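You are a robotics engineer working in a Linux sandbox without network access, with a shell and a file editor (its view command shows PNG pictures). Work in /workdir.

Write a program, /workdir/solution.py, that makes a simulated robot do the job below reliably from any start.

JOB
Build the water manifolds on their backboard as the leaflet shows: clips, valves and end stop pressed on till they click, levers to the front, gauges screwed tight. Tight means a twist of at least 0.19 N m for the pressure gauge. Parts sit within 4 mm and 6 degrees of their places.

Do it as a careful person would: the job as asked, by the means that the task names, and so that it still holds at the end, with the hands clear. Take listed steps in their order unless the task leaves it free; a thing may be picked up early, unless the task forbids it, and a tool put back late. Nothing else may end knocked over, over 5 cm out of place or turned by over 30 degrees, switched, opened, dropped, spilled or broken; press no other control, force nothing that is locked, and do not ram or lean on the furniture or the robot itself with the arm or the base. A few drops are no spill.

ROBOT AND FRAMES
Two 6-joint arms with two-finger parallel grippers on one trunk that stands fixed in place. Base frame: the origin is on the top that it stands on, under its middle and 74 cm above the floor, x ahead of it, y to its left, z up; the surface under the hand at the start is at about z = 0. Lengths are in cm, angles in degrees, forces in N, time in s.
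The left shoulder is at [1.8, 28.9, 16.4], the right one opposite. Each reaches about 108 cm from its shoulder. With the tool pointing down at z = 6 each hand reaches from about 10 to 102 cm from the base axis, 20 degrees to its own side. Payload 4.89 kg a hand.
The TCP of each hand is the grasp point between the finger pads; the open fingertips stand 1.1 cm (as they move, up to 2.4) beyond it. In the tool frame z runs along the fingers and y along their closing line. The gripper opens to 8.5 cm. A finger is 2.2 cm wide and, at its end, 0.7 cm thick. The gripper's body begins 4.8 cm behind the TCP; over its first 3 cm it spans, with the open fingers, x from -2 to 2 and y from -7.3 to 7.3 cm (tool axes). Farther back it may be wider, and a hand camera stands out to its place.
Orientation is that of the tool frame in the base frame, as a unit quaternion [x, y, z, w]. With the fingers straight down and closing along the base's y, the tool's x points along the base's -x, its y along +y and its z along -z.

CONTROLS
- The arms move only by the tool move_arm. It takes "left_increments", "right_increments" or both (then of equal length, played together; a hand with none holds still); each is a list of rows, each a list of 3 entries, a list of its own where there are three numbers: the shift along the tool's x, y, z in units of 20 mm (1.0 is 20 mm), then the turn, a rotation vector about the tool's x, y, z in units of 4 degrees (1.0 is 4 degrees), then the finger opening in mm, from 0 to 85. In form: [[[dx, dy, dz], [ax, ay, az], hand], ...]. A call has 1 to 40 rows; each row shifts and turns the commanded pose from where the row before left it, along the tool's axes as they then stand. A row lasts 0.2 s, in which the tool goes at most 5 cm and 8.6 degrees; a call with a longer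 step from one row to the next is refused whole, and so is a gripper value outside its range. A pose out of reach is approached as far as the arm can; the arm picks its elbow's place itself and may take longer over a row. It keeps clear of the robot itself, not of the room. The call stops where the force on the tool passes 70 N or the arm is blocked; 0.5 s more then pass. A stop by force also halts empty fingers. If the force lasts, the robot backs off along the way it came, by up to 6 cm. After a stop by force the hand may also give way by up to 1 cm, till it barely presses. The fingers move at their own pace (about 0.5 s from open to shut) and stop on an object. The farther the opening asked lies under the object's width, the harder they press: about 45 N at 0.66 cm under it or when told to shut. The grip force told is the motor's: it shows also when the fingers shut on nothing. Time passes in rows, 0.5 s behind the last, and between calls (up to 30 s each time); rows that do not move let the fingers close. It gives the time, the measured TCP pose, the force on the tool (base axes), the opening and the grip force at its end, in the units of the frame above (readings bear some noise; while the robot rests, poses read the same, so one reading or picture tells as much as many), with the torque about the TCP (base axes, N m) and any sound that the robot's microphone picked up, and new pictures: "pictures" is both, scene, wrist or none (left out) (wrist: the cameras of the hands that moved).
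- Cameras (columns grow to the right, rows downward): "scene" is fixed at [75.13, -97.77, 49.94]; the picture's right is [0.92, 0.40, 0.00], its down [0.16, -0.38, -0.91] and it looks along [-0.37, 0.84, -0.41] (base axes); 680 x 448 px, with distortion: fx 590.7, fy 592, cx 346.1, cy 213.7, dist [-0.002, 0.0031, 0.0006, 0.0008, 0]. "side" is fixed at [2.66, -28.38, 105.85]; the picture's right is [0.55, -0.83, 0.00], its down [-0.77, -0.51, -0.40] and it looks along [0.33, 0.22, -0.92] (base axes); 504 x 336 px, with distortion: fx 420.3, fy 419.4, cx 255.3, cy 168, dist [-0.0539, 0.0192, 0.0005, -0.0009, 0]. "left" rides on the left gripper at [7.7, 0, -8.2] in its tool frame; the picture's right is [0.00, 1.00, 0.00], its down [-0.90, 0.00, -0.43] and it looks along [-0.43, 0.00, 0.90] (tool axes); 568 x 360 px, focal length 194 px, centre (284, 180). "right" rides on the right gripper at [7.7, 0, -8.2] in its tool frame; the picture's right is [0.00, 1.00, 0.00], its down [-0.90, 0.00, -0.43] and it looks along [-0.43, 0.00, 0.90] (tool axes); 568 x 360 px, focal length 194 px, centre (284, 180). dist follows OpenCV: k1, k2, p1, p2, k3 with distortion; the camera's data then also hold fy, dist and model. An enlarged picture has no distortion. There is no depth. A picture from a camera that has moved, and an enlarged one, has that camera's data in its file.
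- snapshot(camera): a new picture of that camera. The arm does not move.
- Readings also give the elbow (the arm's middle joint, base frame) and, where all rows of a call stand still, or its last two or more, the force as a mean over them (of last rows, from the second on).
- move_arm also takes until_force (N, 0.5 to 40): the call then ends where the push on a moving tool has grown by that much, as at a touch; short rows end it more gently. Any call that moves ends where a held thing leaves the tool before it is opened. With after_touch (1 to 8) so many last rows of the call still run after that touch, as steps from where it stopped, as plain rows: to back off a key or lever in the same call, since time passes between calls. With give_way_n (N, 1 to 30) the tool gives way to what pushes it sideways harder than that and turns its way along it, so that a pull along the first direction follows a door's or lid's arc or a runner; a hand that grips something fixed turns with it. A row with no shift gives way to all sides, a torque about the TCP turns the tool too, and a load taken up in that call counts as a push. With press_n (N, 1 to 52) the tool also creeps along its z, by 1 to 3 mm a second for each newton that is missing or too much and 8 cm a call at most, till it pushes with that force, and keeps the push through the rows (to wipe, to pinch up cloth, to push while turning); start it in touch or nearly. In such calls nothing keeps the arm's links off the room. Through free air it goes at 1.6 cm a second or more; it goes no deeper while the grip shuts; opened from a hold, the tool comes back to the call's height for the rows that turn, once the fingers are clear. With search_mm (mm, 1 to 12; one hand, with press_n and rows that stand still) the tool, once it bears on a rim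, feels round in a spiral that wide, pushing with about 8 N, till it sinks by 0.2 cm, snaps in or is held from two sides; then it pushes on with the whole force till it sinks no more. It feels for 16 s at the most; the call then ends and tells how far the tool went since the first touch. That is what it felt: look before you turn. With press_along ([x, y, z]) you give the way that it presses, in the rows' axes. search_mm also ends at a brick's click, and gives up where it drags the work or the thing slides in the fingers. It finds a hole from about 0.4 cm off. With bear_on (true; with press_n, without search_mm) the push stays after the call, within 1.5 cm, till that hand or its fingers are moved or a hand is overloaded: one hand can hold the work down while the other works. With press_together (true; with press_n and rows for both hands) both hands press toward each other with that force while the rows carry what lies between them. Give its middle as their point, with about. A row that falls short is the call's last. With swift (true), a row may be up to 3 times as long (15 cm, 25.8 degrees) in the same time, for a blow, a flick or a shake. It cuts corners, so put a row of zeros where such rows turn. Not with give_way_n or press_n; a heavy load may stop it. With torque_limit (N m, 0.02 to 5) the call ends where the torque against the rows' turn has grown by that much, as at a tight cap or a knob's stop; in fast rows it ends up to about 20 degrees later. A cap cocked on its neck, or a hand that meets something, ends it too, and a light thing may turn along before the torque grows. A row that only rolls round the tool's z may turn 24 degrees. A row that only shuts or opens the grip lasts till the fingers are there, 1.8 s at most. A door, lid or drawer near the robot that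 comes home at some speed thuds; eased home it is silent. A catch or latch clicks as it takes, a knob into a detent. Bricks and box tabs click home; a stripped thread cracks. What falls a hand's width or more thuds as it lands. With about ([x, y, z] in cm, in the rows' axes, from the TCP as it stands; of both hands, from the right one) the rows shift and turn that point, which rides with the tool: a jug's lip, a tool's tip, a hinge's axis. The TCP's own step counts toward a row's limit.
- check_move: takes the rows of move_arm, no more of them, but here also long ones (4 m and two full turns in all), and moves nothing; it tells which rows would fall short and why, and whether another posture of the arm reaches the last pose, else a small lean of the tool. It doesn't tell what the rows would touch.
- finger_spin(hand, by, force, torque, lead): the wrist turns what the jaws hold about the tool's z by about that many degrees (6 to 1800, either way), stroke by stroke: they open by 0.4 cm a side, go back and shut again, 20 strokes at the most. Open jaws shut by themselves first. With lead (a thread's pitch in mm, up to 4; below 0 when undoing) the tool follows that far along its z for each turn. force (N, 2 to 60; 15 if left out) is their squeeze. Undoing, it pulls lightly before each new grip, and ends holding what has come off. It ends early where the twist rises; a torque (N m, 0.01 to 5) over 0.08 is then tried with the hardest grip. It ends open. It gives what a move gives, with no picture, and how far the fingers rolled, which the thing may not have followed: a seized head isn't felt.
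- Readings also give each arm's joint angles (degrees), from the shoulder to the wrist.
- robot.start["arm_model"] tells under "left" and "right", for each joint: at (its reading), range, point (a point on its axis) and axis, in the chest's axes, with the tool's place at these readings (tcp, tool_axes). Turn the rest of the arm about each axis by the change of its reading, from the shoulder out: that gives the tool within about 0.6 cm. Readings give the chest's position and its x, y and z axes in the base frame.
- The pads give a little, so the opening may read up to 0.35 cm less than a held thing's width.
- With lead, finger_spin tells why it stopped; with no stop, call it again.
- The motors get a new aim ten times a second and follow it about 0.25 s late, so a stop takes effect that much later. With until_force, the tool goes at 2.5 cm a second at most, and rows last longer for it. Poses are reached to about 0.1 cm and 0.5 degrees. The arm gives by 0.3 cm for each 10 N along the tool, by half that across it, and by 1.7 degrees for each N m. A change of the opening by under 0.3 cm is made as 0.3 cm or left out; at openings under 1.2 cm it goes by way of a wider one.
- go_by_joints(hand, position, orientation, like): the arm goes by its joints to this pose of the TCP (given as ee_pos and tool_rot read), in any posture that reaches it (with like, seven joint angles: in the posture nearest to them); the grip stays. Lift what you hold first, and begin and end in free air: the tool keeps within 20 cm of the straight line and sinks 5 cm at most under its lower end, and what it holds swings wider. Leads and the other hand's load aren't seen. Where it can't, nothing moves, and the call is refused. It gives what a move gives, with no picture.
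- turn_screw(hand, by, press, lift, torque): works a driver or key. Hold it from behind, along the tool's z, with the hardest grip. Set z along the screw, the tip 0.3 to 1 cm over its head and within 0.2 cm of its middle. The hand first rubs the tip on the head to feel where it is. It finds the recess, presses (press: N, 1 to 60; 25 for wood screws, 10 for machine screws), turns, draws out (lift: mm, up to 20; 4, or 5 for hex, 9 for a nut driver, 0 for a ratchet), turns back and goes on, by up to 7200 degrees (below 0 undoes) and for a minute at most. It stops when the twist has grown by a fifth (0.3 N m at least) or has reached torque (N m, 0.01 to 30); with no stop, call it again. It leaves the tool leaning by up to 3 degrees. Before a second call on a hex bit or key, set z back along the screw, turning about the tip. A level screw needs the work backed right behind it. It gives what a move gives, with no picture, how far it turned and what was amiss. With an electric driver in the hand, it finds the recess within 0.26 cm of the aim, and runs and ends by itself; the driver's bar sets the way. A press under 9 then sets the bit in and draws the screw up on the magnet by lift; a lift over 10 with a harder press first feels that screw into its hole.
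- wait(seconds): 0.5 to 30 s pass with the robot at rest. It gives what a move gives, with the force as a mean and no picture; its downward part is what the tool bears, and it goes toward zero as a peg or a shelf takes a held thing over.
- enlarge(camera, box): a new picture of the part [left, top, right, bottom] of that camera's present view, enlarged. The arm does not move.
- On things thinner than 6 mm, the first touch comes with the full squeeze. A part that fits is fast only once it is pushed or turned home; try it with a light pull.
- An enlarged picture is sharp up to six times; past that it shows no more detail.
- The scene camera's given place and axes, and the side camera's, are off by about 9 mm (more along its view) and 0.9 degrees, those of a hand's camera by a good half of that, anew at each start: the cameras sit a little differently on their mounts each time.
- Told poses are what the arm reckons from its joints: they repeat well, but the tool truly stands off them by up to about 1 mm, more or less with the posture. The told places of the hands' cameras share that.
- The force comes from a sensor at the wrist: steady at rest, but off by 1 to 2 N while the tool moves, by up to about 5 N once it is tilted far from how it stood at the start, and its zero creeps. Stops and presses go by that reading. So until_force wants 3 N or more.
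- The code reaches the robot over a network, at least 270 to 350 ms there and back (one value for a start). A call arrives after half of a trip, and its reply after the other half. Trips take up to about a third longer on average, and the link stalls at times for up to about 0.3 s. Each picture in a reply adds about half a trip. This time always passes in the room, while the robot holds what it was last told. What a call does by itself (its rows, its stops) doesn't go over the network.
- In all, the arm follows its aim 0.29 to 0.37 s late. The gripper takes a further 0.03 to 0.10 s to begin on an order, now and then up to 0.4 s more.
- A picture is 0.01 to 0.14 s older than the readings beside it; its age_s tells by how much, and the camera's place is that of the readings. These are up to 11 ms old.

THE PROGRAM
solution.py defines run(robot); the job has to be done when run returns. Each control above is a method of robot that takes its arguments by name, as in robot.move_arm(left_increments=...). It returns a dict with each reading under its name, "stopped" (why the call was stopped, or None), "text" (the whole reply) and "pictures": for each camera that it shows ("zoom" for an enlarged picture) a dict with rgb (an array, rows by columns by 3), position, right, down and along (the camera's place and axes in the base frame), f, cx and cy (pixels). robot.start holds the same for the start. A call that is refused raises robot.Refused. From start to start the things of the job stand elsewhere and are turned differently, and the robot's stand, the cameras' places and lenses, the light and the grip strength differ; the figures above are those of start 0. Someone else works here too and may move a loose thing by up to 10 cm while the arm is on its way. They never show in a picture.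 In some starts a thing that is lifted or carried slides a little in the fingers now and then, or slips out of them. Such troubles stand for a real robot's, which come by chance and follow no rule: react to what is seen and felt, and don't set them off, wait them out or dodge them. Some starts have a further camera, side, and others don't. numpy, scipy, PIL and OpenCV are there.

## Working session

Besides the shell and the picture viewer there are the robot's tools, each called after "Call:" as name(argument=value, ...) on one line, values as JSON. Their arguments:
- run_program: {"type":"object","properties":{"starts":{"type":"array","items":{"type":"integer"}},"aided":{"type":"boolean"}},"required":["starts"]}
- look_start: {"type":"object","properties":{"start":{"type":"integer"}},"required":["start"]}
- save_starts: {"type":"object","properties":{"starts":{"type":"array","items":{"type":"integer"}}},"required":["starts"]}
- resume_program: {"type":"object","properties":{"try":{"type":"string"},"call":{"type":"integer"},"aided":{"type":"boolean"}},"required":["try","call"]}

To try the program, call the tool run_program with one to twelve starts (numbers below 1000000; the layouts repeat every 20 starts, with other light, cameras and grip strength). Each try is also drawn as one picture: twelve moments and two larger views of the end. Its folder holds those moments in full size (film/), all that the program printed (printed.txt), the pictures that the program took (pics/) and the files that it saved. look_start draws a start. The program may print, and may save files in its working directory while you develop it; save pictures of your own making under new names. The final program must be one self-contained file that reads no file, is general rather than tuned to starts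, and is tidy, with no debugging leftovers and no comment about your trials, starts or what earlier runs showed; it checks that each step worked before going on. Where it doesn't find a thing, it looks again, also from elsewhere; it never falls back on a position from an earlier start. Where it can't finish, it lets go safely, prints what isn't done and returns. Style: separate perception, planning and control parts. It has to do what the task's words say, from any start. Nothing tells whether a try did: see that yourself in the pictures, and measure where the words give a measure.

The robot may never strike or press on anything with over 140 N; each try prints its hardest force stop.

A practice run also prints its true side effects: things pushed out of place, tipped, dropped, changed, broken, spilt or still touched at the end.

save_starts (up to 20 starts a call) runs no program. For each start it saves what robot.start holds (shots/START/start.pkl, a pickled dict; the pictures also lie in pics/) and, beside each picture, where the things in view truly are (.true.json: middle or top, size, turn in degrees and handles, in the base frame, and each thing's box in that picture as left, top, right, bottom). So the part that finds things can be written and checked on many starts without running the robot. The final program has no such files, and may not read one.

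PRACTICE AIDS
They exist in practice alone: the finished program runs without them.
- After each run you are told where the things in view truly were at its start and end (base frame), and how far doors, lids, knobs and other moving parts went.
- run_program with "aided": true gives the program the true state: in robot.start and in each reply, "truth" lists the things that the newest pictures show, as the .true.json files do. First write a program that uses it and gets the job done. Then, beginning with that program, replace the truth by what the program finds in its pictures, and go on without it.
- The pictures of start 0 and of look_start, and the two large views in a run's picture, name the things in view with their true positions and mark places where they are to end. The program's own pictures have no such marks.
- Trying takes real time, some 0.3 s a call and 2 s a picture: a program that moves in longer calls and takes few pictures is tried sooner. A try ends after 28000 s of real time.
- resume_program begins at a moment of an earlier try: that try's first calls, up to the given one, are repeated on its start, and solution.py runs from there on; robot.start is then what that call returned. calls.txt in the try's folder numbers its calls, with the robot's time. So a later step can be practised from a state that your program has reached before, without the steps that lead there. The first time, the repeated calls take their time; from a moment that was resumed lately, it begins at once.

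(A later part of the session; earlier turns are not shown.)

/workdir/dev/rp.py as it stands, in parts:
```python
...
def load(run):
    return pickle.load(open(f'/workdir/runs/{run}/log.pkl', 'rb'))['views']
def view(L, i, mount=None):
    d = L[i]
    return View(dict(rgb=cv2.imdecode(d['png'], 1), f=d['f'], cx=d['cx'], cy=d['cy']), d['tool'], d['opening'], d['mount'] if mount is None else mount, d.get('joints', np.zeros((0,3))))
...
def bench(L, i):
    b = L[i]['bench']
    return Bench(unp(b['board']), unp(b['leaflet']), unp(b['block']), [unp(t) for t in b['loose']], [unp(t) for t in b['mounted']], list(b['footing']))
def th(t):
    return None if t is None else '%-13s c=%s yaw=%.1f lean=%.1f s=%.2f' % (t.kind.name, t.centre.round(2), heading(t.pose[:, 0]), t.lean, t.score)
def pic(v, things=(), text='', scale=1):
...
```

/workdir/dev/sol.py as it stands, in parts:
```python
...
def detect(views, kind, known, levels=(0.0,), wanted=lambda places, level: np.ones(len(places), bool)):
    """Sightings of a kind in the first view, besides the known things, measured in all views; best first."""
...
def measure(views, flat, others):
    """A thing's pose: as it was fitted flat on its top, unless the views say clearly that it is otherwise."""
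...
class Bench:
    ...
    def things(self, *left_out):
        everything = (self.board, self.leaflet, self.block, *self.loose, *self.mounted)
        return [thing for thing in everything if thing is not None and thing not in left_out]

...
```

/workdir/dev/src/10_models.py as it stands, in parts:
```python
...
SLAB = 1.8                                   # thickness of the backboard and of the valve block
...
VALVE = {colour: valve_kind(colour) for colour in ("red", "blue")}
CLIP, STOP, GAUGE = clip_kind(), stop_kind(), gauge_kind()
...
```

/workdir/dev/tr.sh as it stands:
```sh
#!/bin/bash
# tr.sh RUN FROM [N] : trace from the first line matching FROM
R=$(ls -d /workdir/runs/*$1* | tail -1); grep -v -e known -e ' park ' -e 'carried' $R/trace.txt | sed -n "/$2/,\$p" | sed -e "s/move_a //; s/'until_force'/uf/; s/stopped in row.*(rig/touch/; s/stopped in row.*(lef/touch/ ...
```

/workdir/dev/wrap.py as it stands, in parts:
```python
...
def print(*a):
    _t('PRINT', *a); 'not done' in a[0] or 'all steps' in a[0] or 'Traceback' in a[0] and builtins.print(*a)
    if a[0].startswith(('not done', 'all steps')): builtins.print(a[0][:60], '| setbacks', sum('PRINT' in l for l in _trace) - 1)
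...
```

```bash
cd /workdir && W=230 dev/tr.sh 022_start12 "attempt hot" 24; echo; W=230 dev/tr.sh 022_start17 "calib" 400 | grep -v -e 'check:' -e travel | head -150
```

```text
[120 201s] == attempt hot manifold
[130 214s] scan right v31 [26. 4. 3.] 47 loose 11
[130 214s] inspect hot manifold c=[25.89 4.17 2.75] yaw=-90.4 lean=0.0 s=0.64 [('hot ma', [25.9, 4.3, 2.8], -90.0, 0)]
[137 234s] r {uf: 7} p [25.89, 4.52, 3.43] F [-0.3, 0.0, 0.5] Mz 0.0 w 4.2 
[139 236s] held v33 d [-0.05 -0.02 0.05] rot [ 0.1 -1. -0. ] s 0.90 nominal [25.88 4.18 2.75] -90.6 [('hot ma', [25.9, 4.3, 2.8], -91.0, 0)]
[139 236s] picked v33 right w 2.80/2.80 open 4.2 cost 0.1 hdg -90 tilt 0 [('hot ma', [25.9, 4.3, 2.8], -91.0, 0)]
[143 245s] r {} p [43.75, 6.45, 10.87] F [-0.5, -0.6, 0.3] Mz 0.01 w 0.0 touchht hand): the held thing left the tool; the commanded pose is now the measured one 
[143 245s] PRINT hot manifold: the right arm stopped short: touchht hand): the held thing left the tool; the commanded pose is now the measured one
[144 247s] == attempt hot manifold
[153 257s] scan right v35 [44. 6. 2.] 36 loose 12
[161 272s] scan right v37 [26. 4. 3.] 36 loose 12
[169 285s] scan right v39 [44. 6. 2.] 56 loose 12
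[177 301s] scan right v41 [26. 4. 3.] 56 loose 12
[185 317s] scan left v43 [40. 39. 2.] 52 loose 12
[193 330s] scan right v45 [21. 5. 2.] 52 loose 12
[201 346s] scan right v47 [ 27. -28. 2.] 52 loose 12
[209 356s] scan right v49 [ 46. -30. 2.] 52 loose 12
[217 369s] scan right v51 [40. 5. 2.] 52 loose 12
[232 400s] scan right v53 [18. 31. 2.] 52 loose 12
[243 425s] scan left v55 [40. 57. 2.] 52 loose 12
[251 436s] scan right v57 [ 35. -47. 2.] 52 loose 12
[259 448s] scan left v59 [58. 41. 2.] 52 loose 12
[267 460s] scan right v61 [ 61. -33. 2.] 52 loose 12
[275 473s] scan right v63 [ 8. -17. 2.] 52 loose 12

[41 62s] calib left v9 [ 7.99 -0.19 -8.24] off [0. 0. 0.] backboard c=[39.5 5.03 3.6 ] yaw=-89.9 lean=0.0 s=0.86
[68 108s] calib right v15 [ 7.99 0.36 -8.33] off [-0.03 0.03 -0. ] backboard c=[39.5 5.03 3.6 ] yaw=-89.9 lean=0.0 s=0.86
[75 117s] scan left v17 [39. 39. 2.] 56 loose 6
[83 133s] scan right v19 [20. 5. 2.] 56 loose 8
[91 154s] scan right v21 [ 28. -28. 2.] 56 loose 12
[99 167s] scan right v23 [ 47. -30. 2.] 56 loose 12
[99 167s] == attempt hot manifold
[108 178s] scan right v25 [27. 6. 3.] 47 loose 12
[108 178s] inspect hot manifold c=[26.66 6.36 2.75] yaw=-92.7 lean=0.0 s=0.69 [('hot ma', [26.7, 6.4, 2.8], -93.0, 0)]
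[115 197s] r {uf: 7} p [26.74, 6.6, 3.42] F [0.2, -0.4, 0.6] Mz 0.02 w 4.24 
[117 198s] held v27 d [-0.1 0.04 0.12] rot [0.1 0.5 0.3] s 0.83 nominal [26.67 6.35 2.76] -92.4 [('hot ma', [26.7, 6.4, 2.8], -93.0, 0)]
[117 198s] picked v27 right w 2.81/2.80 open 4.2 cost 0.1 hdg -93 tilt 0 [('hot ma', [26.7, 6.4, 2.8], -93.0, 0)]
[122 206s] held v28 d [-0.07 0.05 0.01] rot [ 0.2 -0.2 0.1] s 0.90 nominal [43.75 6.17 10.21] -90.2 [('hot ma', [43.7, 6.2, 10.2], -90.0, 1)]
[123 211s] r {uf: 8} p [43.75, 6.42, 6.33] F [0.7, -0.6, -2.6] Mz 0.0 w 2.81 touch 
[134 227s] seat v30 [0.05 0.06 0. 0.16] 0.7 [('hot ma', [43.7, 6.2, 5.7], -90.0, 0)] ideal [43.75 6.18 5.65]
[134 227s] == attempt cold manifold
[147 249s] scan right v32 [16. 8. 3.] 47 loose 11
[147 249s] inspect cold manifold c=[16.49 8.37 2.75] yaw=-85.6 lean=0.0 s=0.70 [('cold m', [16.5, 8.4, 2.8], -86.0, 0)]
[154 266s] r {uf: 7} p [16.49, 8.66, 3.48] F [0.1, -0.1, 0.5] Mz 0.01 w 4.21 
[156 268s] held v34 d [-0.11 0.04 0.05] rot [ 0.1 -0.1 0.1] s 0.88 nominal [16.47 8.37 2.75] -85.6 [('cold m', [16.5, 8.4, 2.8], -86.0, 0)]
[156 268s] picked v34 right w 2.81/2.80 open 4.2 cost 0.1 hdg -86 tilt 0 [('cold m', [16.5, 8.4, 2.8], -86.0, 0)]
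[161 276s] held v35 d [-0.09 0.05 0.03] rot [ 0.1 -0.2 0. ] s 0.90 nominal [35.23 6.21 10.16] -89.8 [('cold m', [35.2, 6.2, 10.2], -90.0, 0)]
[162 282s] r {uf: 8} p [35.25, 6.49, 6.39] F [-0.2, 0.4, -2.3] Mz -0.01 w 2.81 touch 
[173 297s] seat v37 [0.04 0.05 0. 0.01] 0.7 [('cold m', [35.2, 6.2, 5.7], -90.0, 0)] ideal [35.25 6.17 5.65]
[173 297s] == attempt left clip
[186 327s] scan left v39 [ 28. -19. 1.] 34 loose 10
[186 327s] inspect clip c=[ 27.7 -19.17 1.11] yaw=-106.9 lean=0.0 s=0.80 [('saddle', [27.6, -19.2, 1.1], -107.0, 0)]
[192 339s] l {uf: 7} p [27.74, -19.25, 3.42] F [0.0, 0.6, 0.5] Mz 0.02 w 2.76 
[194 341s] held v41 d [ 0.03 -0.02 -0.01] rot [ 0. -0.1 0.2] s 0.95 nominal [ 27.69 -19.22 1.11] -106.6 [('saddle', [27.6, -19.2, 1.1], -107.0, 0)]
[194 341s] picked v41 left w 1.33/1.35 open 2.8 cost 0.0 hdg 163 tilt 0 [('saddle', [27.6, -19.2, 1.1], -107.0, 0)]
[200 352s] held v42 d [ 0.01 -0.02 -0.02] rot [0. 0.1 0. ] s 0.85 nominal [39.53 18.48 11.6 ] -89.9 [('saddle', [39.5, 18.4, 11.6], -90.0, 0)]
[201 360s] l {uf: 6} p [39.59, 18.48, 9.58] F [0.2, 0.4, 1.1] Mz -0.01 w 1.27 touch 
[202 363s] l {'press_n': 22} p [39.62, 18.51, 9.55] F [-3.2, 2.7, 21.6] Mz 0.01 w 1.27 
[203 365s] l {'press_n': 36} p [39.57, 18.53, 9.45] F [-11.0, 7.6, 37.0] Mz 0.02 w 1.27 snap 
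[215 380s] seat v44 [0.03 0.07 0. 0.08] 0.97 [('saddle', [39.5, 18.5, 7.1], -90.0, 0)] ideal [39.48 18.53 7.09]
[215 380s] == attempt right clip
[224 392s] scan left v46 [ 38. -29. 1.] 34 loose 9
[224 392s] inspect clip c=[ 37.75 -28.72 1.11] yaw=-106.3 lean=0.0 s=0.84 [('saddle', [37.7, -28.8, 1.1], -106.0, 0)]
[231 406s] l {uf: 7} p [37.75, -28.69, 3.4] F [-0.3, 0.9, 0.3] Mz 0.02 w 2.73 
[233 407s] held v48 d [-0.04 -0.01 -0. ] rot [-0. 0.2 -0. ] s 0.96 nominal [ 37.77 -28.67 1.12] -106.4 [('saddle', [37.7, -28.7, 1.1], -107.0, 1)]
[233 407s] picked v48 left w 1.27/1.35 open 2.8 cost 0.1 hdg 164 tilt 0 [('saddle', [37.7, -28.7, 1.1], -107.0, 1)]
[238 415s] held v49 d [-0.03 -0.01 -0.01] rot [-0. 0.3 -0. ] s 0.88 nominal [39.54 -8.48 11.63] -89.9 [('saddle', [39.5, -8.5, 11.6], -90.0, 0)]
[239 423s] l {uf: 6} p [39.52, -8.51, 9.55] F [-0.3, 0.2, 0.6] Mz 0.02 w 1.27 touch 
[240 426s] l {'press_n': 22} p [39.53, -8.47, 9.43] F [-5.8, 5.8, 20.1] Mz 0.12 w 1.27 snap 
[252 440s] seat v51 [0.02 0.09 0. 0.07] 0.93 [('saddle', [39.5, -8.5, 7.1], -90.0, 0)] ideal [39.52 -8.47 7.09]
[252 440s] == attempt red valve on outlet 1
[261 451s] scan left v53 [54. 39. 6.] 30 loose 8
[261 451s] inspect red valve c=[53.82 39.34 6.01] yaw=-56.2 lean=0.0 s=0.84 [('ball v', [53.8, 39.3, 6.0], -55.0, 0)]
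[268 464s] l {uf: 7} p [54.16, 39.64, 10.41] F [-0.2, 0.3, 0.4] Mz 0.02 w 2.96 
[270 466s] held v55 d [ 0.03 -0.01 -0.08] rot [-0. -1. -0.2] s 0.81 nominal [53.78 39.41 6.03] -55.9 [('ball v', [53.8, 39.3, 6.0], -55.0, 0)]
[270 466s] picked v55 left w 1.51/1.55 open 3.0 cost 0.1 hdg -146 tilt 0 [('ball v', [53.8, 39.3, 6.0], -55.0, 0)]
[275 473s] held v56 d [ 0.09 -0.02 -0.15] rot [-0.1 -1. -1.3] s 0.81 nominal [43.34 14.03 15.17] -90.3 [('ball v', [43.3, 13.9, 15.2], -90.0, 0)]
[276 480s] l {uf: 6} p [43.8, 13.98, 16.18] F [-0.9, 0.3, -3.9] Mz 0.02 w 1.51 touch 
[277 483s] l {'press_n': 22} p [43.82, 13.98, 15.5] F [-2.6, 0.8, 19.4] Mz 0.02 w 1.51 
[278 485s] l {'press_n': 36} p [43.9, 13.99, 14.55] F [-6.1, 1.6, 31.3] Mz 0.03 w 1.51 snap 
[291 501s] seat v58 [0.08 0.09 0. 0.78] 0.83 [('ball v', [43.3, 14.0, 10.7], -89.0, 0)] ideal [43.29 14.02 10.7 ]
[291 501s] == attempt red valve on outlet 2
[302 520s] scan right v60 [44. 14. 6.] 36 loose 8
[313 537s] scan left v62 [44. 31. 2.] 30 loose 7
[313 537s] PRINT red valve on outlet 2: the red valve isn't where it was
[314 542s] == attempt red valve on outlet 2
[322 551s] scan left v64 [44. 31. 2.] 36 loose 7
[330 561s] scan left v66 [44. 31. 2.] 56 loose 7
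[338 572s] scan left v68 [47. 39. 1.] 36 loose 7
[346 583s] scan left v70 [39. 39. 2.] 52 loose 7
[353 595s] scan left v72 [20. 5. 2.] 52 loose 7
[361 607s] scan right v74 [ 28. -28. 2.] 52 loose 7
[369 618s] scan right v76 [ 47. -30. 2.] 52 loose 7
[377 627s] scan left v78 [39. 5. 2.] 52 loose 7
[385 640s] scan left v80 [17. 31. 2.] 52 loose 7
[393 653s] scan left v82 [39. 57. 2.] 52 loose 7
[401 664s] scan right v84 [ 36. -47. 2.] 52 loose 7
[409 674s] scan left v86 [57. 41. 2.] 52 loose 7
[417 686s] scan left v88 [44. 31. 3.] 30 loose 7
[417 686s] PRINT red valve on outlet 2: the red valve isn't where it was
[418 691s] == attempt red valve on outlet 2
[426 698s] scan left v90 [44. 31. 3.] 36 loose 7
[434 709s] scan left v92 [44. 31. 3.] 56 loose 7
[442 720s] scan left v94 [47. 39. 1.] 36 loose 7
[450 732s] scan left v96 [39. 39. 2.] 52 loose 7
[458 748s] scan right v98 [20. 5. 2.] 52 loose 7
[466 761s] scan right v100 [ 28. -28. 2.] 52 loose 7
[474 771s] scan right v102 [ 47. -30. 2.] 52 loose 7
[482 781s] scan left v104 [39. 5. 2.] 52 loose 7
[666 925s] scan left v110 [17. 31. 2.] 52 loose 7
[674 936s] scan left v112 [39. 57. 2.] 52 loose 7
[682 949s] scan right v114 [ 36. -47. 2.] 52 loose 7
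[690 959s] scan left v116 [57. 41. 2.] 52 loose 7
[698 970s] scan right v118 [ 62. -33. 2.] 52 loose 7
[715 1004s] scan left v120 [ 8. -17. 2.] 52 loose 7
[739 1055s] scan right v122 [ 5. 17. 2.] 52 loose 7
[747 1071s] scan right v124 [ 16. -45. 2.] 52 loose 7
[747 1071s] PRINT red valve on outlet 2: no red valve was found
[747 1071s] == attempt red valve on outlet 2
[757 1089s] scan left v126 [44. 31. 3.] 36 loose 7
[765 1100s] scan left v128 [44. 31. 3.] 56 loose 7
[773 1109s] scan left v130 [47. 39. 1.] 36 loose 7
[781 1120s] scan left v132 [39. 39. 2.] 52 loose 7
[789 1134s] scan right v134 [20. 5. 2.] 52 loose 7
[797 1145s] scan right v136 [ 28. -28. 2.] 52 loose 7
[805 1154s] scan right v138 [ 47. -30. 2.] 52 loose 7
[813 1165s] scan right v140 [39. 5. 2.] 52 loose 7
[827 1188s] scan right v142 [17. 31. 2.] 52 loose 7
[839 1211s] scan left v144 [39. 57. 2.] 52 loose 7
[847 1222s] scan right v146 [ 36. -47. 2.] 52 loose 7
[855 1232s] scan left v148 [57. 41. 2.] 52 loose 7
[867 1252s] scan left v151 [ 62. -33. 2.] 52 loose 7
[895 1276s] scan left v153 [ 8. -17. 2.] 52 loose 7
[903 1287s] scan left v155 [ 5. 17. 2.] 52 loose 7
[903 1287s] PRINT red valve on outlet 2: no red valve was found
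[903 1287s] == attempt red valve on outlet 2
[911 1303s] scan left v157 [44. 31. 3.] 36 loose 7
[919 1313s] scan left v159 [44. 31. 3.] 56 loose 7
[927 1322s] scan left v161 [47. 39. 1.] 36 loose 7
[935 1333s] scan left v163 [39. 39. 2.] 52 loose 7
[943 1346s] scan left v165 [20. 5. 2.] 52 loose 7
[990 1391s] scan left v171 [ 28. -28. 2.] 52 loose 7
[1005 1413s] scan left v174 [ 47. -30. 2.] 52 loose 7
[1014 1428s] scan left v176 [39. 5. 2.] 52 loose 7
[1022 1441s] scan left v178 [17. 31. 2.] 52 loose 7
[1030 1454s] scan left v180 [39. 57. 2.] 52 loose 7
[1038 1470s] scan left v182 [ 36. -47. 2.] 52 loose 7
[1046 1484s] scan left v184 [57. 41. 2.] 52 loose 7
```

```bash
cd /workdir && grep known runs/022_start17/trace.txt; cat > dev/t4.py <<'E'
from rp import *
L=load('022_start17')
ims=[]
for i in (16,52,61,62,63,87):
    v=view(L,i); b=bench(L,i)
    ims.append(pic(v,[],str(i)))
print([t for t in L[61]['truth'] if 'valve' in t['name']])
cv2.imwrite('/workdir/dev/m.png', np.vstack([np.hstack(ims[k:k+2]) for k in (0,2,4)]))
E
cd dev && python3 t4.py; cat mont.py
```

```text
[99 167s]    known valve block c=[47.49 38.63  1.4 ] yaw=-55.3 lean=0.0 s=0.81
[99 167s]    known end stop c=[45.85 41.19  3.3 ] yaw=5.2 lean=0.0 s=0.86
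[99 167s]    known blue valve c=[48.87 35.92  6.  ] yaw=-56.3 lean=0.0 s=0.85
[99 167s]    known blue valve c=[40.52 37.46  6.  ] yaw=-56.0 lean=0.0 s=0.81
[99 167s]    known red valve c=[53.8  39.32  6.  ] yaw=-56.7 lean=0.0 s=0.70
[99 167s]    known end stop c=[45.97 29.52  2.8 ] yaw=71.3 lean=87.4 s=0.74
[99 167s]    known blue valve c=[51.03 41.55  2.93] yaw=106.7 lean=90.8 s=0.77
[99 167s]    known hot manifold c=[26.67  6.38  2.75] yaw=-92.7 lean=0.0 s=0.83
[99 167s]    known cold manifold c=[16.49  8.39  2.75] yaw=-85.7 lean=0.0 s=0.75
[99 167s]    known gauge c=[ 24.04 -34.94   2.13] yaw=-0.0 lean=0.0 s=0.97
[99 167s]    known clip c=[ 27.59 -19.17   1.1 ] yaw=-107.0 lean=0.0 s=0.88
[99 167s]    known clip c=[ 37.64 -28.76   1.11] yaw=-106.4 lean=0.0 s=0.95
[99 167s]    known gauge c=[ 47.24 -37.42   2.13] yaw=-17.5 lean=0.0 s=0.90
[{'name': 'ball valve', 'centre': [40.5, 37.5, 6.0], 'size': [2.5, 3.4, 8.4], 'yaw': -55.0, 'tilt': 0, 'foot_top_z': [1.8, 10.2]}, {'name': 'ball valve', 'centre': [48.9, 35.9, 6.0], 'size': [2.5, 3.4, 8.4], 'yaw': -55.0, 'tilt': 0, 'foot_top_z': [1.8, 10.2]}, {'name': 'ball valve', 'centre': [51.0, 41.5, 3.0], 'size': [2.5, 3.4, 8.4], 'yaw': 112.0, 'tilt': 90, 'foot_top_z': [1.4, 4.5]}, {'name': 'ball valve', 'centre': [43.4, 29.9, 3.0], 'size': [2.5, 3.4, 8.4], 'yaw': -110.0, 'tilt': 90, 'foot_top_z': [1.7, 4.3]}, {'name': 'ball valve', 'centre': [43.3, 14.0, 10.7], 'size': [2.5, 3.4, 8.4], 'yaw': -89.0, 'tilt': 0, 'foot_top_z': [6.5, 14.9]}, {'name': 'valve block', 'centre': [47.5, 38.6, 1.4], 'size': [12.5, 18.0, 2.8], 'yaw': -55.0, 'tilt': 0, 'foot_top_z': [0.0, 2.8]}]
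import sys,cv2,numpy as np
def mont(files,cols,out,scale=1.0,labels=True):
    ims=[]
    for f in files:
        im=cv2.imread(f) if isinstance(f,str) else f
        if im is None: im=np.zeros((10,10,3),np.uint8)
        if scale!=1: im=cv2.resize(im,None,fx=scale,fy=scale,interpolation=cv2.INTER_AREA if scale<1 else cv2.INTER_CUBIC)
        if labels and isinstance(f,str): cv2.putText(im,'/'.join(f.split('/')[-3:]),(3,12),0,0.4,(0,255,255),1)
        ims.append(im)
    h=max(i.shape[0] for i in ims);w=max(i.shape[1] for i in ims)
    rows=(len(ims)+cols-1)//cols
    M=np.zeros((rows*h,cols*w,3),np.uint8)
    for k,i in enumerate(ims):
        M[k//cols*h:k//cols*h+i.shape[0],k%cols*w:k%cols*w+i.shape[1]]=i
    cv2.imwrite(out,M)
if __name__=='__main__':
    mont(sys.argv[4:],int(sys.argv[2]),sys.argv[1],float(sys.argv[3]))
```

View /workdir/dev/m.png

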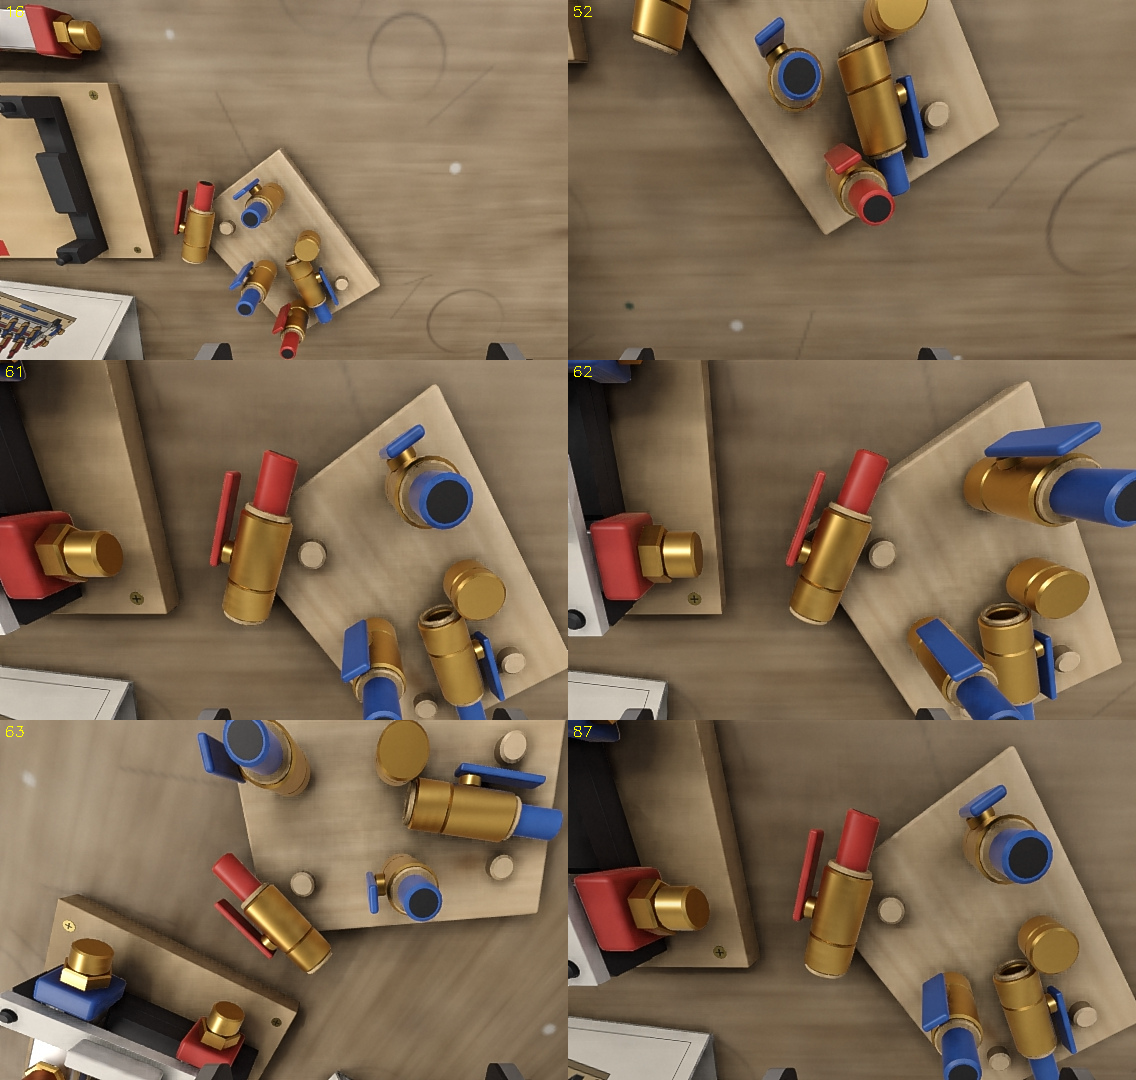

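```bash
cd /workdir && grep 'check:' runs/022_start17/trace.txt | sed -e 's/^\[[0-9]* [0-9]*s\]//' -e 's/[0-9.]\+/N/g' | sort | uniq -c | sort -rn | head; grep -v -e ' scan ' -e 'check:' -e travel -e park runs/022_start17/trace.txt | sed -n '/1484s/,$p' | cut -c1-200 | tail -5;  grep -n 'check:' runs/022_start17/trace.txt | head -3 | cut -c1-250; tail -60 runs/022_start17/trace.txt | cut -c1-200
```

```text
     33     check: left hand would fall short: row N, N, N, N, N, N, N (row N: the arm would meet the other arm; short by N cm and N degrees; another posture of the
     18     check: left hand would fall short: row N, N, N, N, N, N (row N: the arm would meet the other arm; short by N cm and N degrees; another posture of the ar
     16     check: left hand would fall short: row N, N, N, N, N, N, N, N, N, N, N (row N: the arm would meet the other arm; short by N cm and N degrees; another 
     16     check: left hand would fall short: row N, N, N, N, N, N, N, N, N, N (row N: the arm would meet the other arm; short by N cm and N degrees; another post
     13     check: left hand would fall short: row N, N (row N: the arm would meet the other arm; short by N cm and N degrees; no clear posture reaches the last pos
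     12     check: right hand would fall short: row N, N (row N: the arm would meet the other arm; short by N cm and N degrees; no clear posture reaches the last pos
     10     check: left hand would fall short: row N, N, N, N, N, N, N, N, N (row N: the arm would meet the other arm; short by N cm and N degrees; another posture 
     10     check: left hand would fall short: row N, N, N (row N: the arm would meet the other arm; short by N cm and N degrees; no clear posture reaches the last p
      8     check: left hand would fall short: row N, N, N, N, N, N (row N: the arm would meet the other arm; short by N cm and N degrees; another posture of the a
      8     check: left hand would fall short: row N, N, N, N, N (row N: the arm would meet the other arm; short by N cm and N degrees; another posture of the arm r
112:[494 810s]    check: left hand would fall short: row 2, 3, 4, 5, 6, 7, 8 (row 2: the arm would meet the other arm; short by 4.8 cm and 11.0 degrees; another posture of the
113:[495 810s]    check: left hand would fall short: row 2, 3, 4, 5, 6, 7, 8, 9, 10, 11, 12 (row 2: the arm would meet the other arm; short by 4.8 cm and 0.0 degrees; another 
114:[496 810s]    check: left hand would fall short: row 3, 4, 5, 6, 7, 8 (row 3: the arm would meet the other arm; short by 7.8 cm and 18.0 degrees; another posture of the ar
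[1280 1837s] == attempt blue valve on outlet 3
[1288 1847s]  scan left v227 [51. 42.  3.] 30 loose 3
[1288 1847s]  inspect blue valve c=[50.95 41.69  2.9 ] yaw=117.0 lean=88.8 s=0.81 [('ball v', [51.0, 41.7, 2.9], 113.0, 90)]
[1295 1861s]    move_a l {'until_force': 7} p [49.77, 41.18, 5.13] F [0.5, 0.8, 0.3] Mz -0.04 w 4.84   
[1297 1863s]   held v229 d [-0.36 -0.04  0.13] rot [-0.2  3.5  0.5] s 0.61  nominal [50.98 41.62  2.97] 117.0 [('ball v', [51.1, 41.6, 2.9], 113.0, 90)]
[1297 1863s]  picked v229 left w 3.48/3.37 open 4.8 cost 2.2 hdg -157 tilt 15 [('ball v', [51.1, 41.6, 2.9], 113.0, 90)]
[1302 1874s]   held v230 d [-0.33 -0.08  0.3 ] rot [-0.3  3.2  1.3] s 0.58  nominal [19.47 13.07  5.69] 118.1 [('ball v', [19.5, 13.0, 5.5], 114.0, 90)]
[1302 1874s]  carried; tool [18.27 12.55  3.59]
[1304 1879s]    move_a l {'until_force': 4} p [18.24, 12.49, 3.59] F [0.6, 1.6, 0.2] Mz -0.06 w 3.43 stopped in row 12 (lef  
[1306 1882s] == attempt blue valve on outlet 3
[1306 1882s]    travel right [25. 14. 12.] NO
[1306 1882s]    travel right [24. 17. 12.] NO
[1306 1882s]    travel right [25. 11. 12.] NO
[1306 1882s]    travel right [21. 19. 12.] NO
[1306 1882s]    travel right [24.  9. 12.] NO
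[1315 1894s]  scan left v232 [19. 13.  1.] 30 loose 3
[1315 1894s]  inspect blue valve c=[19.4  13.05  0.82] yaw=138.2 lean=82.7 s=0.76 [('ball v', [19.4, 13.1, 1.1], 112.0, 90)]
[1322 1910s]    move_a l {'until_force': 7} p [20.12, 13.43, 2.7] F [-0.7, 0.2, -0.8] Mz 0.08 w 4.84   
[1324 1912s]   held v234 d [-0.02 -0.05  0.16] rot [-0.2 -1.4 -0.3] s 0.76  nominal [19.42 13.11  0.84] 136.8 [('ball v', [19.4, 13.0, 1.1], 114.0, 90)]
[1324 1912s]  picked v234 left w 3.48/3.38 open 4.8 cost 2.2 hdg -156 tilt 31 [('ball v', [19.4, 13.0, 1.1], 114.0, 90)]
[1329 1921s]   held v235 d [-0.04 -0.01  0.19] rot [-0.3 -4.   0.7] s 0.65 SLID nominal [19.46 13.05  8.7 ] -111.6 [('ball v', [19.4, 12.8, 8.7], -112.0, 7)]
[1329 1921s]  carried; tool [19.31 11.25  5.28]
[1331 1926s]    move_a l {'until_force': 4} p [19.38, 11.22, 5.36] F [0.9, 2.2, -0.1] Mz 0.03 w 3.48 stopped in row 12 (lef  
[1333 1929s] == attempt blue valve on outlet 3
[1343 1944s]  scan left v237 [20. 13.  4.] 30 loose 3
[1343 1944s]  inspect blue valve c=[19.56 11.92  4.21] yaw=-112.3 lean=0.0 s=0.79 [('ball v', [19.5, 11.9, 4.2], -112.0, 0)]
[1350 1957s]    move_a l {'until_force': 7} p [19.98, 11.72, 8.6] F [0.1, 1.1, 0.0] Mz 0.01 w 2.91   
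[1352 1959s]   held v239 d [ 0.23 -0.02 -0.42] rot [-0.1 -1.7 -0.7] s 0.80  nominal [19.56 11.9   4.21] -112.1 [('ball v', [19.5, 11.9, 4.2], -112.0, 0)]
[1352 1959s]  picked v239 left w 1.51/1.55 open 3.0 cost 0.3 hdg 158 tilt 0 [('ball v', [19.5, 11.9, 4.2], -112.0, 0)]
[1357 1966s]   held v240 d [ 0.15 -0.02 -0.26] rot [-0.  -1.3 -0.5] s 0.81  nominal [34.78  4.04 15.2 ] -90.0 [('ball v', [34.7, 4.0, 15.2], -90.0, 0)]
[1357 1966s]  carried; tool [35.27  4.05 15.1 ]
[1358 1972s]    move_a l {'until_force': 6} p [35.25, 4.05, 16.01] F [0.6, 0.9, -5.7] Mz 0.0 w 1.51 stopped in row 26 (lef  
[1359 1975s]    move_a l {'press_n': 22} p [35.28, 4.02, 15.11] F [-2.1, 6.8, 20.5] Mz 0.01 w 1.51  snap 
[1371 1989s]  seat v242 [0.03 0.03 0.   0.21] 0.8 [('ball v', [34.8, 4.0, 10.7], -90.0, 0)] ideal [34.8   4.05 10.7 ]
[1371 1989s] == attempt gauge on the hot manifold
[1371 1989s]    travel right [ 51. -42.  13.] NO
[1371 1989s]    travel right [ 53. -37.  13.] NO
[1371 1989s]    travel right [ 53. -39.  13.] NO
[1371 1989s]    travel right [ 52. -39.  13.] NO
[1371 1989s]    travel right [ 53. -36.  13.] NO
[1375 1998s]    park right [ 41. -51.  42.] NO
[1375 1998s]    park right [ 35. -34.  54.] NO
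[1375 1998s]    park right [ 36. -42.  54.] NO
[1375 1998s]    park right [ 37. -60.  42.] NO
[1375 1998s]    park right [ 19. -19.  64.] NO
[1375 1998s]    park right [ 24. -24.  64.] NO
[1375 1998s]    park right [ 29. -29.  64.] NO
[1375 1998s]    park right [ 31. -35.  64.] NO
[1379 2003s]  scan left v244 [ 47. -37.   2.] 28 loose 2
[1379 2003s]  inspect gauge c=[ 47.31 -37.32   2.13] yaw=-28.9 lean=0.0 s=0.90 [('pressu', [47.2, -37.4, 2.1], -110.0, 0)]
[1379 2003s] PRINT gauge on the hot manifold: the gauge can't be taken as it lies
[1381 2008s] PRINT gauge on the hot manifold: the left arm stopped short: out of reach
[1383 2011s] PRINT gauge on the hot manifold: the left arm stopped short: out of reach
[1385 2013s] PRINT gauge on the hot manifold: the left arm stopped short: out of reach
[1387 2016s] PRINT gauge on the hot manifold: the left arm stopped short: out of reach
[1389 2018s] PRINT gauge on the hot manifold: the left arm stopped short: out of reach
[1391 2020s] PRINT gauge on the hot manifold: the left arm stopped short: out of reach
[1393 2022s] PRINT gauge on the hot manifold: the left arm stopped short: out of reach
[1395 2025s] PRINT stopped: the left arm stopped short: out of reach
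[1395 2025s] PRINT not done: gauge on the hot manifold, gauge on the cold manifold
```

```bash
cd /workdir && sed -n '105,125p' runs/022_start17/trace.txt | cut -c1-220; echo ...; awk '/^\[8[2-9][0-9] /' runs/022_start17/trace.txt | cut -c1-200 | head -50
```

```text
[442 720s]  scan left v94 [47. 39.  1.] 36 loose 7
[450 732s]  scan left v96 [39. 39.  2.] 52 loose 7
[458 748s]  scan right v98 [20.  5.  2.] 52 loose 7
[466 761s]  scan right v100 [ 28. -28.   2.] 52 loose 7
[474 771s]  scan right v102 [ 47. -30.   2.] 52 loose 7
[482 781s]  scan left v104 [39.  5.  2.] 52 loose 7
[487 801s]    park left [-7. 65. 64.] ok
[494 810s]    check: left hand would fall short: row 2, 3, 4, 5, 6, 7, 8 (row 2: the arm would meet the other arm; short by 4.8 cm and 11.0 degrees; another posture of the
[495 810s]    check: left hand would fall short: row 2, 3, 4, 5, 6, 7, 8, 9, 10, 11, 12 (row 2: the arm would meet the other arm; short by 4.8 cm and 0.0 degrees; another 
[496 810s]    check: left hand would fall short: row 3, 4, 5, 6, 7, 8 (row 3: the arm would meet the other arm; short by 7.8 cm and 18.0 degrees; another posture of the ar
[497 810s]    check: left hand would fall short: row 3, 4, 5, 6, 7, 8, 9, 10, 11, 12 (row 3: the arm would meet the other arm; short by 7.8 cm and 0.0 degrees; another pos
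[497 810s]    park left [19. 19. 64.] NO
[498 810s]    check: left hand would fall short: row 2, 3, 4, 5, 6, 7, 8 (row 2: the arm would meet the other arm; short by 4.8 cm and 11.0 degrees; another posture of the
[499 810s]    check: left hand would fall short: row 2, 3, 4, 5, 6, 7, 8, 9, 10, 11 (row 2: the arm would meet the other arm; short by 4.8 cm and 0.0 degrees; another post
[500 810s]    check: left hand would fall short: row 3, 4, 5, 6, 7, 8 (row 3: the arm would meet the other arm; short by 7.8 cm and 18.0 degrees; another posture of the ar
[501 810s]    check: left hand would fall short: row 3, 4, 5, 6, 7, 8, 9, 10, 11 (row 3: the arm would meet the other arm; short by 7.8 cm and 0.0 degrees; another posture
[501 810s]    park left [24. 24. 64.] NO
[502 810s]    check: left hand would fall short: row 2, 3, 4, 5, 6, 7 (row 2: the arm would meet the other arm; short by 4.8 cm and 11.0 degrees; another posture of the ar
[503 810s]    check: left hand would fall short: row 2, 3, 4, 5, 6, 7, 8, 9, 10 (row 2: the arm would meet the other arm; short by 4.8 cm and 0.0 degrees; another posture 
[504 810s]    check: left hand would fall short: row 3, 4, 5, 6, 7 (row 3: the arm would meet the other arm; short by 7.8 cm and 18.0 degrees; another posture of the arm r
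[505 810s]    check: left hand would fall short: row 3, 4, 5, 6, 7, 8, 9, 10 (row 3: the arm would meet the other arm; short by 7.7 cm and 0.0 degrees; another posture of 
...
[823 1185s]    park left [19. 19. 64.] ok
[827 1188s]  scan right v142 [17. 31.  2.] 52 loose 7
[831 1200s]    park right [ 41. -33.  42.] ok
[839 1211s]  scan left v144 [39. 57.  2.] 52 loose 7
[847 1222s]  scan right v146 [ 36. -47.   2.] 52 loose 7
[855 1232s]  scan left v148 [57. 41.  2.] 52 loose 7
[859 1239s]    travel right [ 60. -27.  26.] NO
[859 1239s]    travel right [ 59. -40.  26.] NO
[859 1239s]    travel right [ 65. -39.  34.] NO
[859 1239s]    travel right [ 61. -40.  34.] NO
[859 1239s]    travel right [ 58. -39.  34.] NO
[859 1239s]    travel right [ 51. -25.  26.] NO
[859 1239s]    travel right [ 49. -31.  26.] NO
[859 1239s]    travel right [ 57. -21.  26.] NO
[859 1239s]    travel right [ 50. -38.  26.] NO
[859 1239s]    travel right [ 63. -46.  26.] NO
[863 1247s]    park right [ 41. -51.  42.] NO
[863 1247s]    park right [ 36. -42.  54.] NO
[863 1247s]    park right [ 37. -60.  42.] NO
[863 1247s]    park right [ 19. -19.  64.] NO
[863 1247s]    park right [ 24. -24.  64.] NO
[863 1247s]    park right [ 29. -29.  64.] NO
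[863 1247s]    park right [ 31. -35.  64.] NO
[863 1247s]    park right [ 32. -42.  64.] NO
[867 1252s]  scan left v151 [ 62. -33.   2.] 52 loose 7
[867 1252s]    travel right [ 14. -19.  26.] NO
[867 1252s]    travel right [ 14. -15.  26.] NO
[867 1252s]    travel right [ 13. -12.  26.] NO
[867 1252s]    travel right [  9. -24.  26.] NO
[867 1252s]    travel right [ 10. -10.  26.] NO
[867 1252s]    park right [ -7. -65.  64.] NO
[867 1252s]    park right [ 19. -19.  64.] NO
[867 1252s]    park right [ -1. -67.  64.] NO
[867 1252s]    park right [-12. -73.  42.] NO
[867 1252s]    park right [ 24. -24.  64.] NO
[867 1252s]    park right [ -9. -68.  54.] NO
[867 1252s]    park right [ -2. -71.  54.] NO
[867 1252s]    park right [ -3. -77.  42.] NO
[868 1252s]    check: left hand would fall short: row 3, 4, 5 (row 3: the arm would meet the other arm; short by 6.5 cm and 0.0 degrees; no clear posture reaches the last p
[868 1252s]    park right [ -1. -67.  64.] NO
[868 1252s]    park right [ -7. -65.  64.] NO
[868 1252s]    park right [ 19. -19.  64.] NO
[868 1252s]    park right [-12. -73.  42.] NO
[868 1252s]    park right [ -9. -68.  54.] NO
[868 1252s]    park right [ -3. -77.  42.] NO
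[868 1252s]    park right [  6. -68.  64.] NO
[868 1252s]    park right [ -2. -71.  54.] NO
[869 1252s]    check: left hand would fall short: row 3, 4, 5 (row 3: the arm would meet the other arm; short by 3.6 cm and 0.0 degrees; no clear posture reaches the last p
[869 1252s]    park right [ -7. -65.  64.] NO
[869 1252s]    park right [ 19. -19.  64.] NO
```

View /workdir/runs/022_start17/film.png

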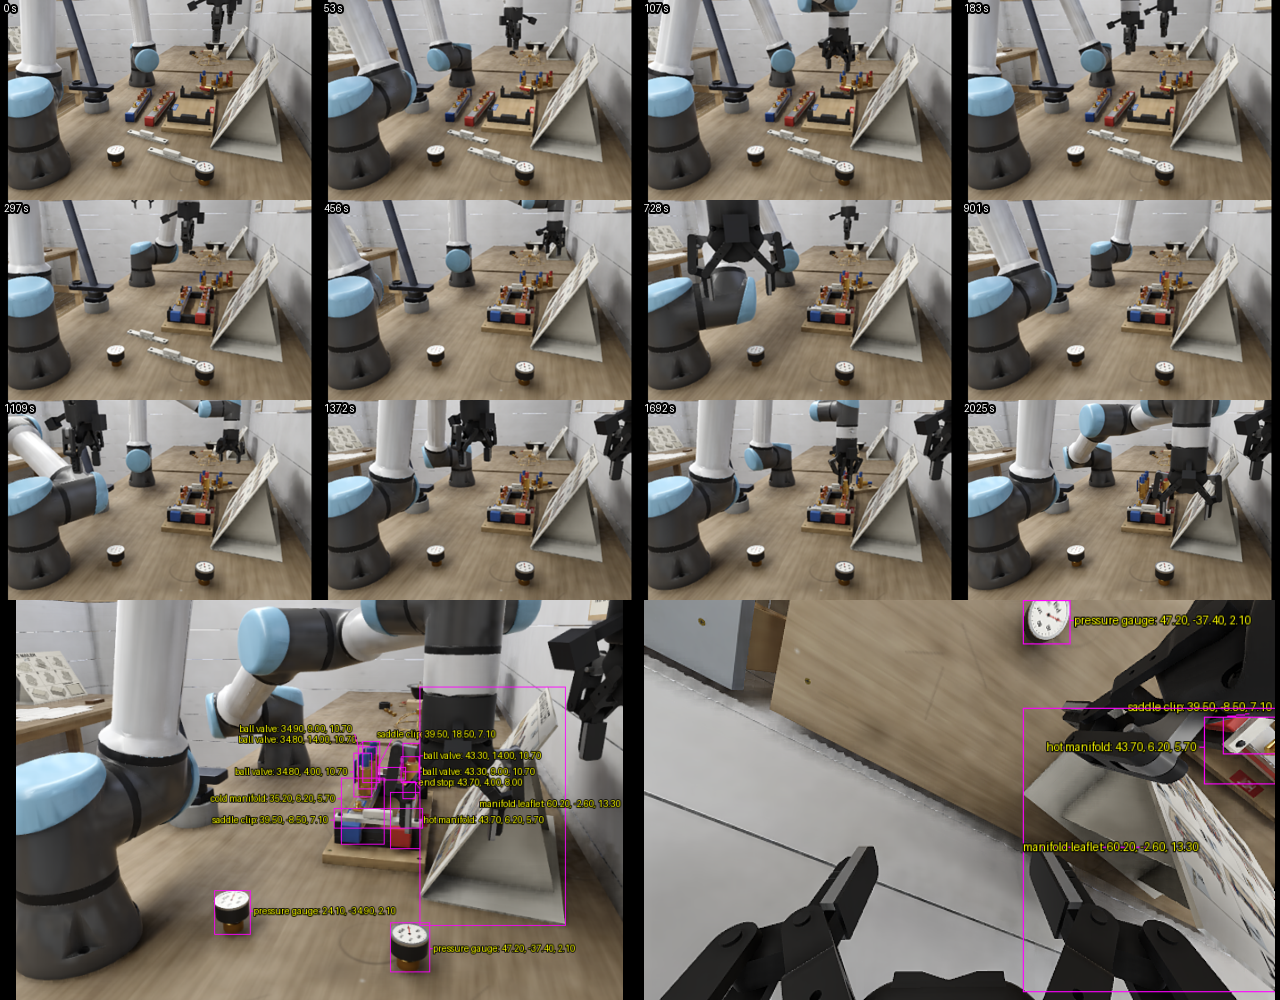

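```bash
cd /workdir && cat > dev/t4.py <<'E'
from rp import *
import time
L=load('022_start17')
for i in (16,61,63,65):
    vs=[view(L,i),view(L,i+1)]; b=bench(L,i)
    b.loose=[t for t in b.loose if np.linalg.norm(t.centre-(43.4,29.9,3))>4]
    for kind in (VALVE['red'],STOP):
        t=time.time(); S=detect(vs,kind,b.things(),(0.,SLAB),b.may_hold)
        for s in S[:2]: print(i,th(s),'->',th(measure(vs,s,b.things())),'%.1f'%(time.time()-t))
L=load('022_start12')
ims=[]
for i in (34,35,38,39):
    v=view(L,i); b=bench(L,i)
    ims.append(pic(v,[],str(i)))
print([t for t in L[34]['truth'] if 'hot' in t['name']], [th(t) for t in bench(L,36).loose][-3:])
cv2.imwrite('/workdir/dev/m.png', np.vstack([np.hstack(ims[k:k+2]) for k in (0,2)]))
E
cd dev && python3 t4.py
```

```text
16 red valve     c=[53.8  39.32  6.  ] yaw=-56.8 lean=0.0 s=0.69 -> red valve     c=[53.8  39.32  6.  ] yaw=-56.8 lean=0.0 s=0.69 0.9
16 red valve     c=[43.44 29.95  2.89] yaw=-108.7 lean=90.0 s=0.60 -> red valve     c=[43.39 29.92  3.  ] yaw=-68.5 lean=87.5 s=0.73 0.9
16 end stop      c=[45.85 41.2   3.3 ] yaw=3.8 lean=0.0 s=0.86 -> end stop      c=[45.85 41.2   3.3 ] yaw=3.8 lean=0.0 s=0.86 0.3
16 end stop      c=[45.89 29.58  3.02] yaw=70.4 lean=90.0 s=0.70 -> end stop      c=[45.97 29.51  2.83] yaw=71.6 lean=83.5 s=0.74 0.3
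61 red valve     c=[43.54 29.94  2.89] yaw=-108.8 lean=90.0 s=0.66 -> red valve     c=[43.45 29.94  3.02] yaw=-46.1 lean=86.6 s=0.74 0.6
61 red valve     c=[43.79 30.75  2.89] yaw=-108.8 lean=90.0 s=0.50 -> red valve     c=[43.7  30.71  2.8 ] yaw=-114.7 lean=86.1 s=0.53 0.6
61 end stop      c=[44.11 30.19  3.02] yaw=-109.3 lean=90.0 s=0.63 -> end stop      c=[44.11 30.19  3.02] yaw=-109.3 lean=90.0 s=0.63 0.1
61 end stop      c=[46.85 29.15  1.5 ] yaw=-7.1 lean=0.0 s=0.42 -> end stop      c=[46.59 29.43  2.22] yaw=-15.4 lean=6.6 s=0.67 0.2
63 red valve     c=[43.52 29.95  2.89] yaw=-108.5 lean=90.0 s=0.61 -> red valve     c=[43.44 29.92  2.92] yaw=-35.2 lean=87.4 s=0.77 0.5
63 red valve     c=[43.7  30.78  2.89] yaw=-108.5 lean=90.0 s=0.51 -> red valve     c=[43.7  30.73  2.67] yaw=-114.2 lean=87.4 s=0.53 0.5
63 end stop      c=[44.09 30.22  3.02] yaw=-109.2 lean=90.0 s=0.61 -> end stop      c=[44.08 30.22  3.05] yaw=-109.1 lean=89.9 s=0.64 0.1
63 end stop      c=[46.16 29.01  1.22] yaw=69.9 lean=90.0 s=0.42 -> end stop      c=[45.98 29.54  2.93] yaw=72.1 lean=87.3 s=0.77 0.1
65 red valve     c=[43.47 29.95  2.89] yaw=-108.4 lean=90.0 s=0.63 -> red valve     c=[43.43 29.91  2.95] yaw=-39.2 lean=87.0 s=0.78 0.3
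65 red valve     c=[43.86 29.79  1.09] yaw=-107.9 lean=90.0 s=0.34 -> red valve     c=[43.44 29.91  2.93] yaw=-35.2 lean=87.2 s=0.77 0.3
65 end stop      c=[45.86 29.58  3.02] yaw=72.9 lean=90.0 s=0.76 -> end stop      c=[45.86 29.58  3.02] yaw=72.9 lean=90.0 s=0.76 0.1
65 end stop      c=[46.65 29.37  1.5 ] yaw=-0.6 lean=0.0 s=0.61 -> end stop      c=[46.65 29.37  1.5 ] yaw=-0.6 lean=0.0 s=0.61 0.1
[{'name': 'hot manifold', 'centre': [43.1, 6.1, 6.1], 'size': [35.0, 3.4, 5.5], 'yaw': -90.0, 'tilt': 18, 'foot_top_z': [3.0, 9.2]}] ['red valve     c=[42.33 29.27  1.09] yaw=-44.4 lean=90.0 s=0.67', 'clip          c=[53.75  0.01  1.66] yaw=0.4 lean=5.2 s=0.76', 'clip          c=[53.12 12.52  1.7 ] yaw=-179.8 lean=177.1 s=0.77']
```

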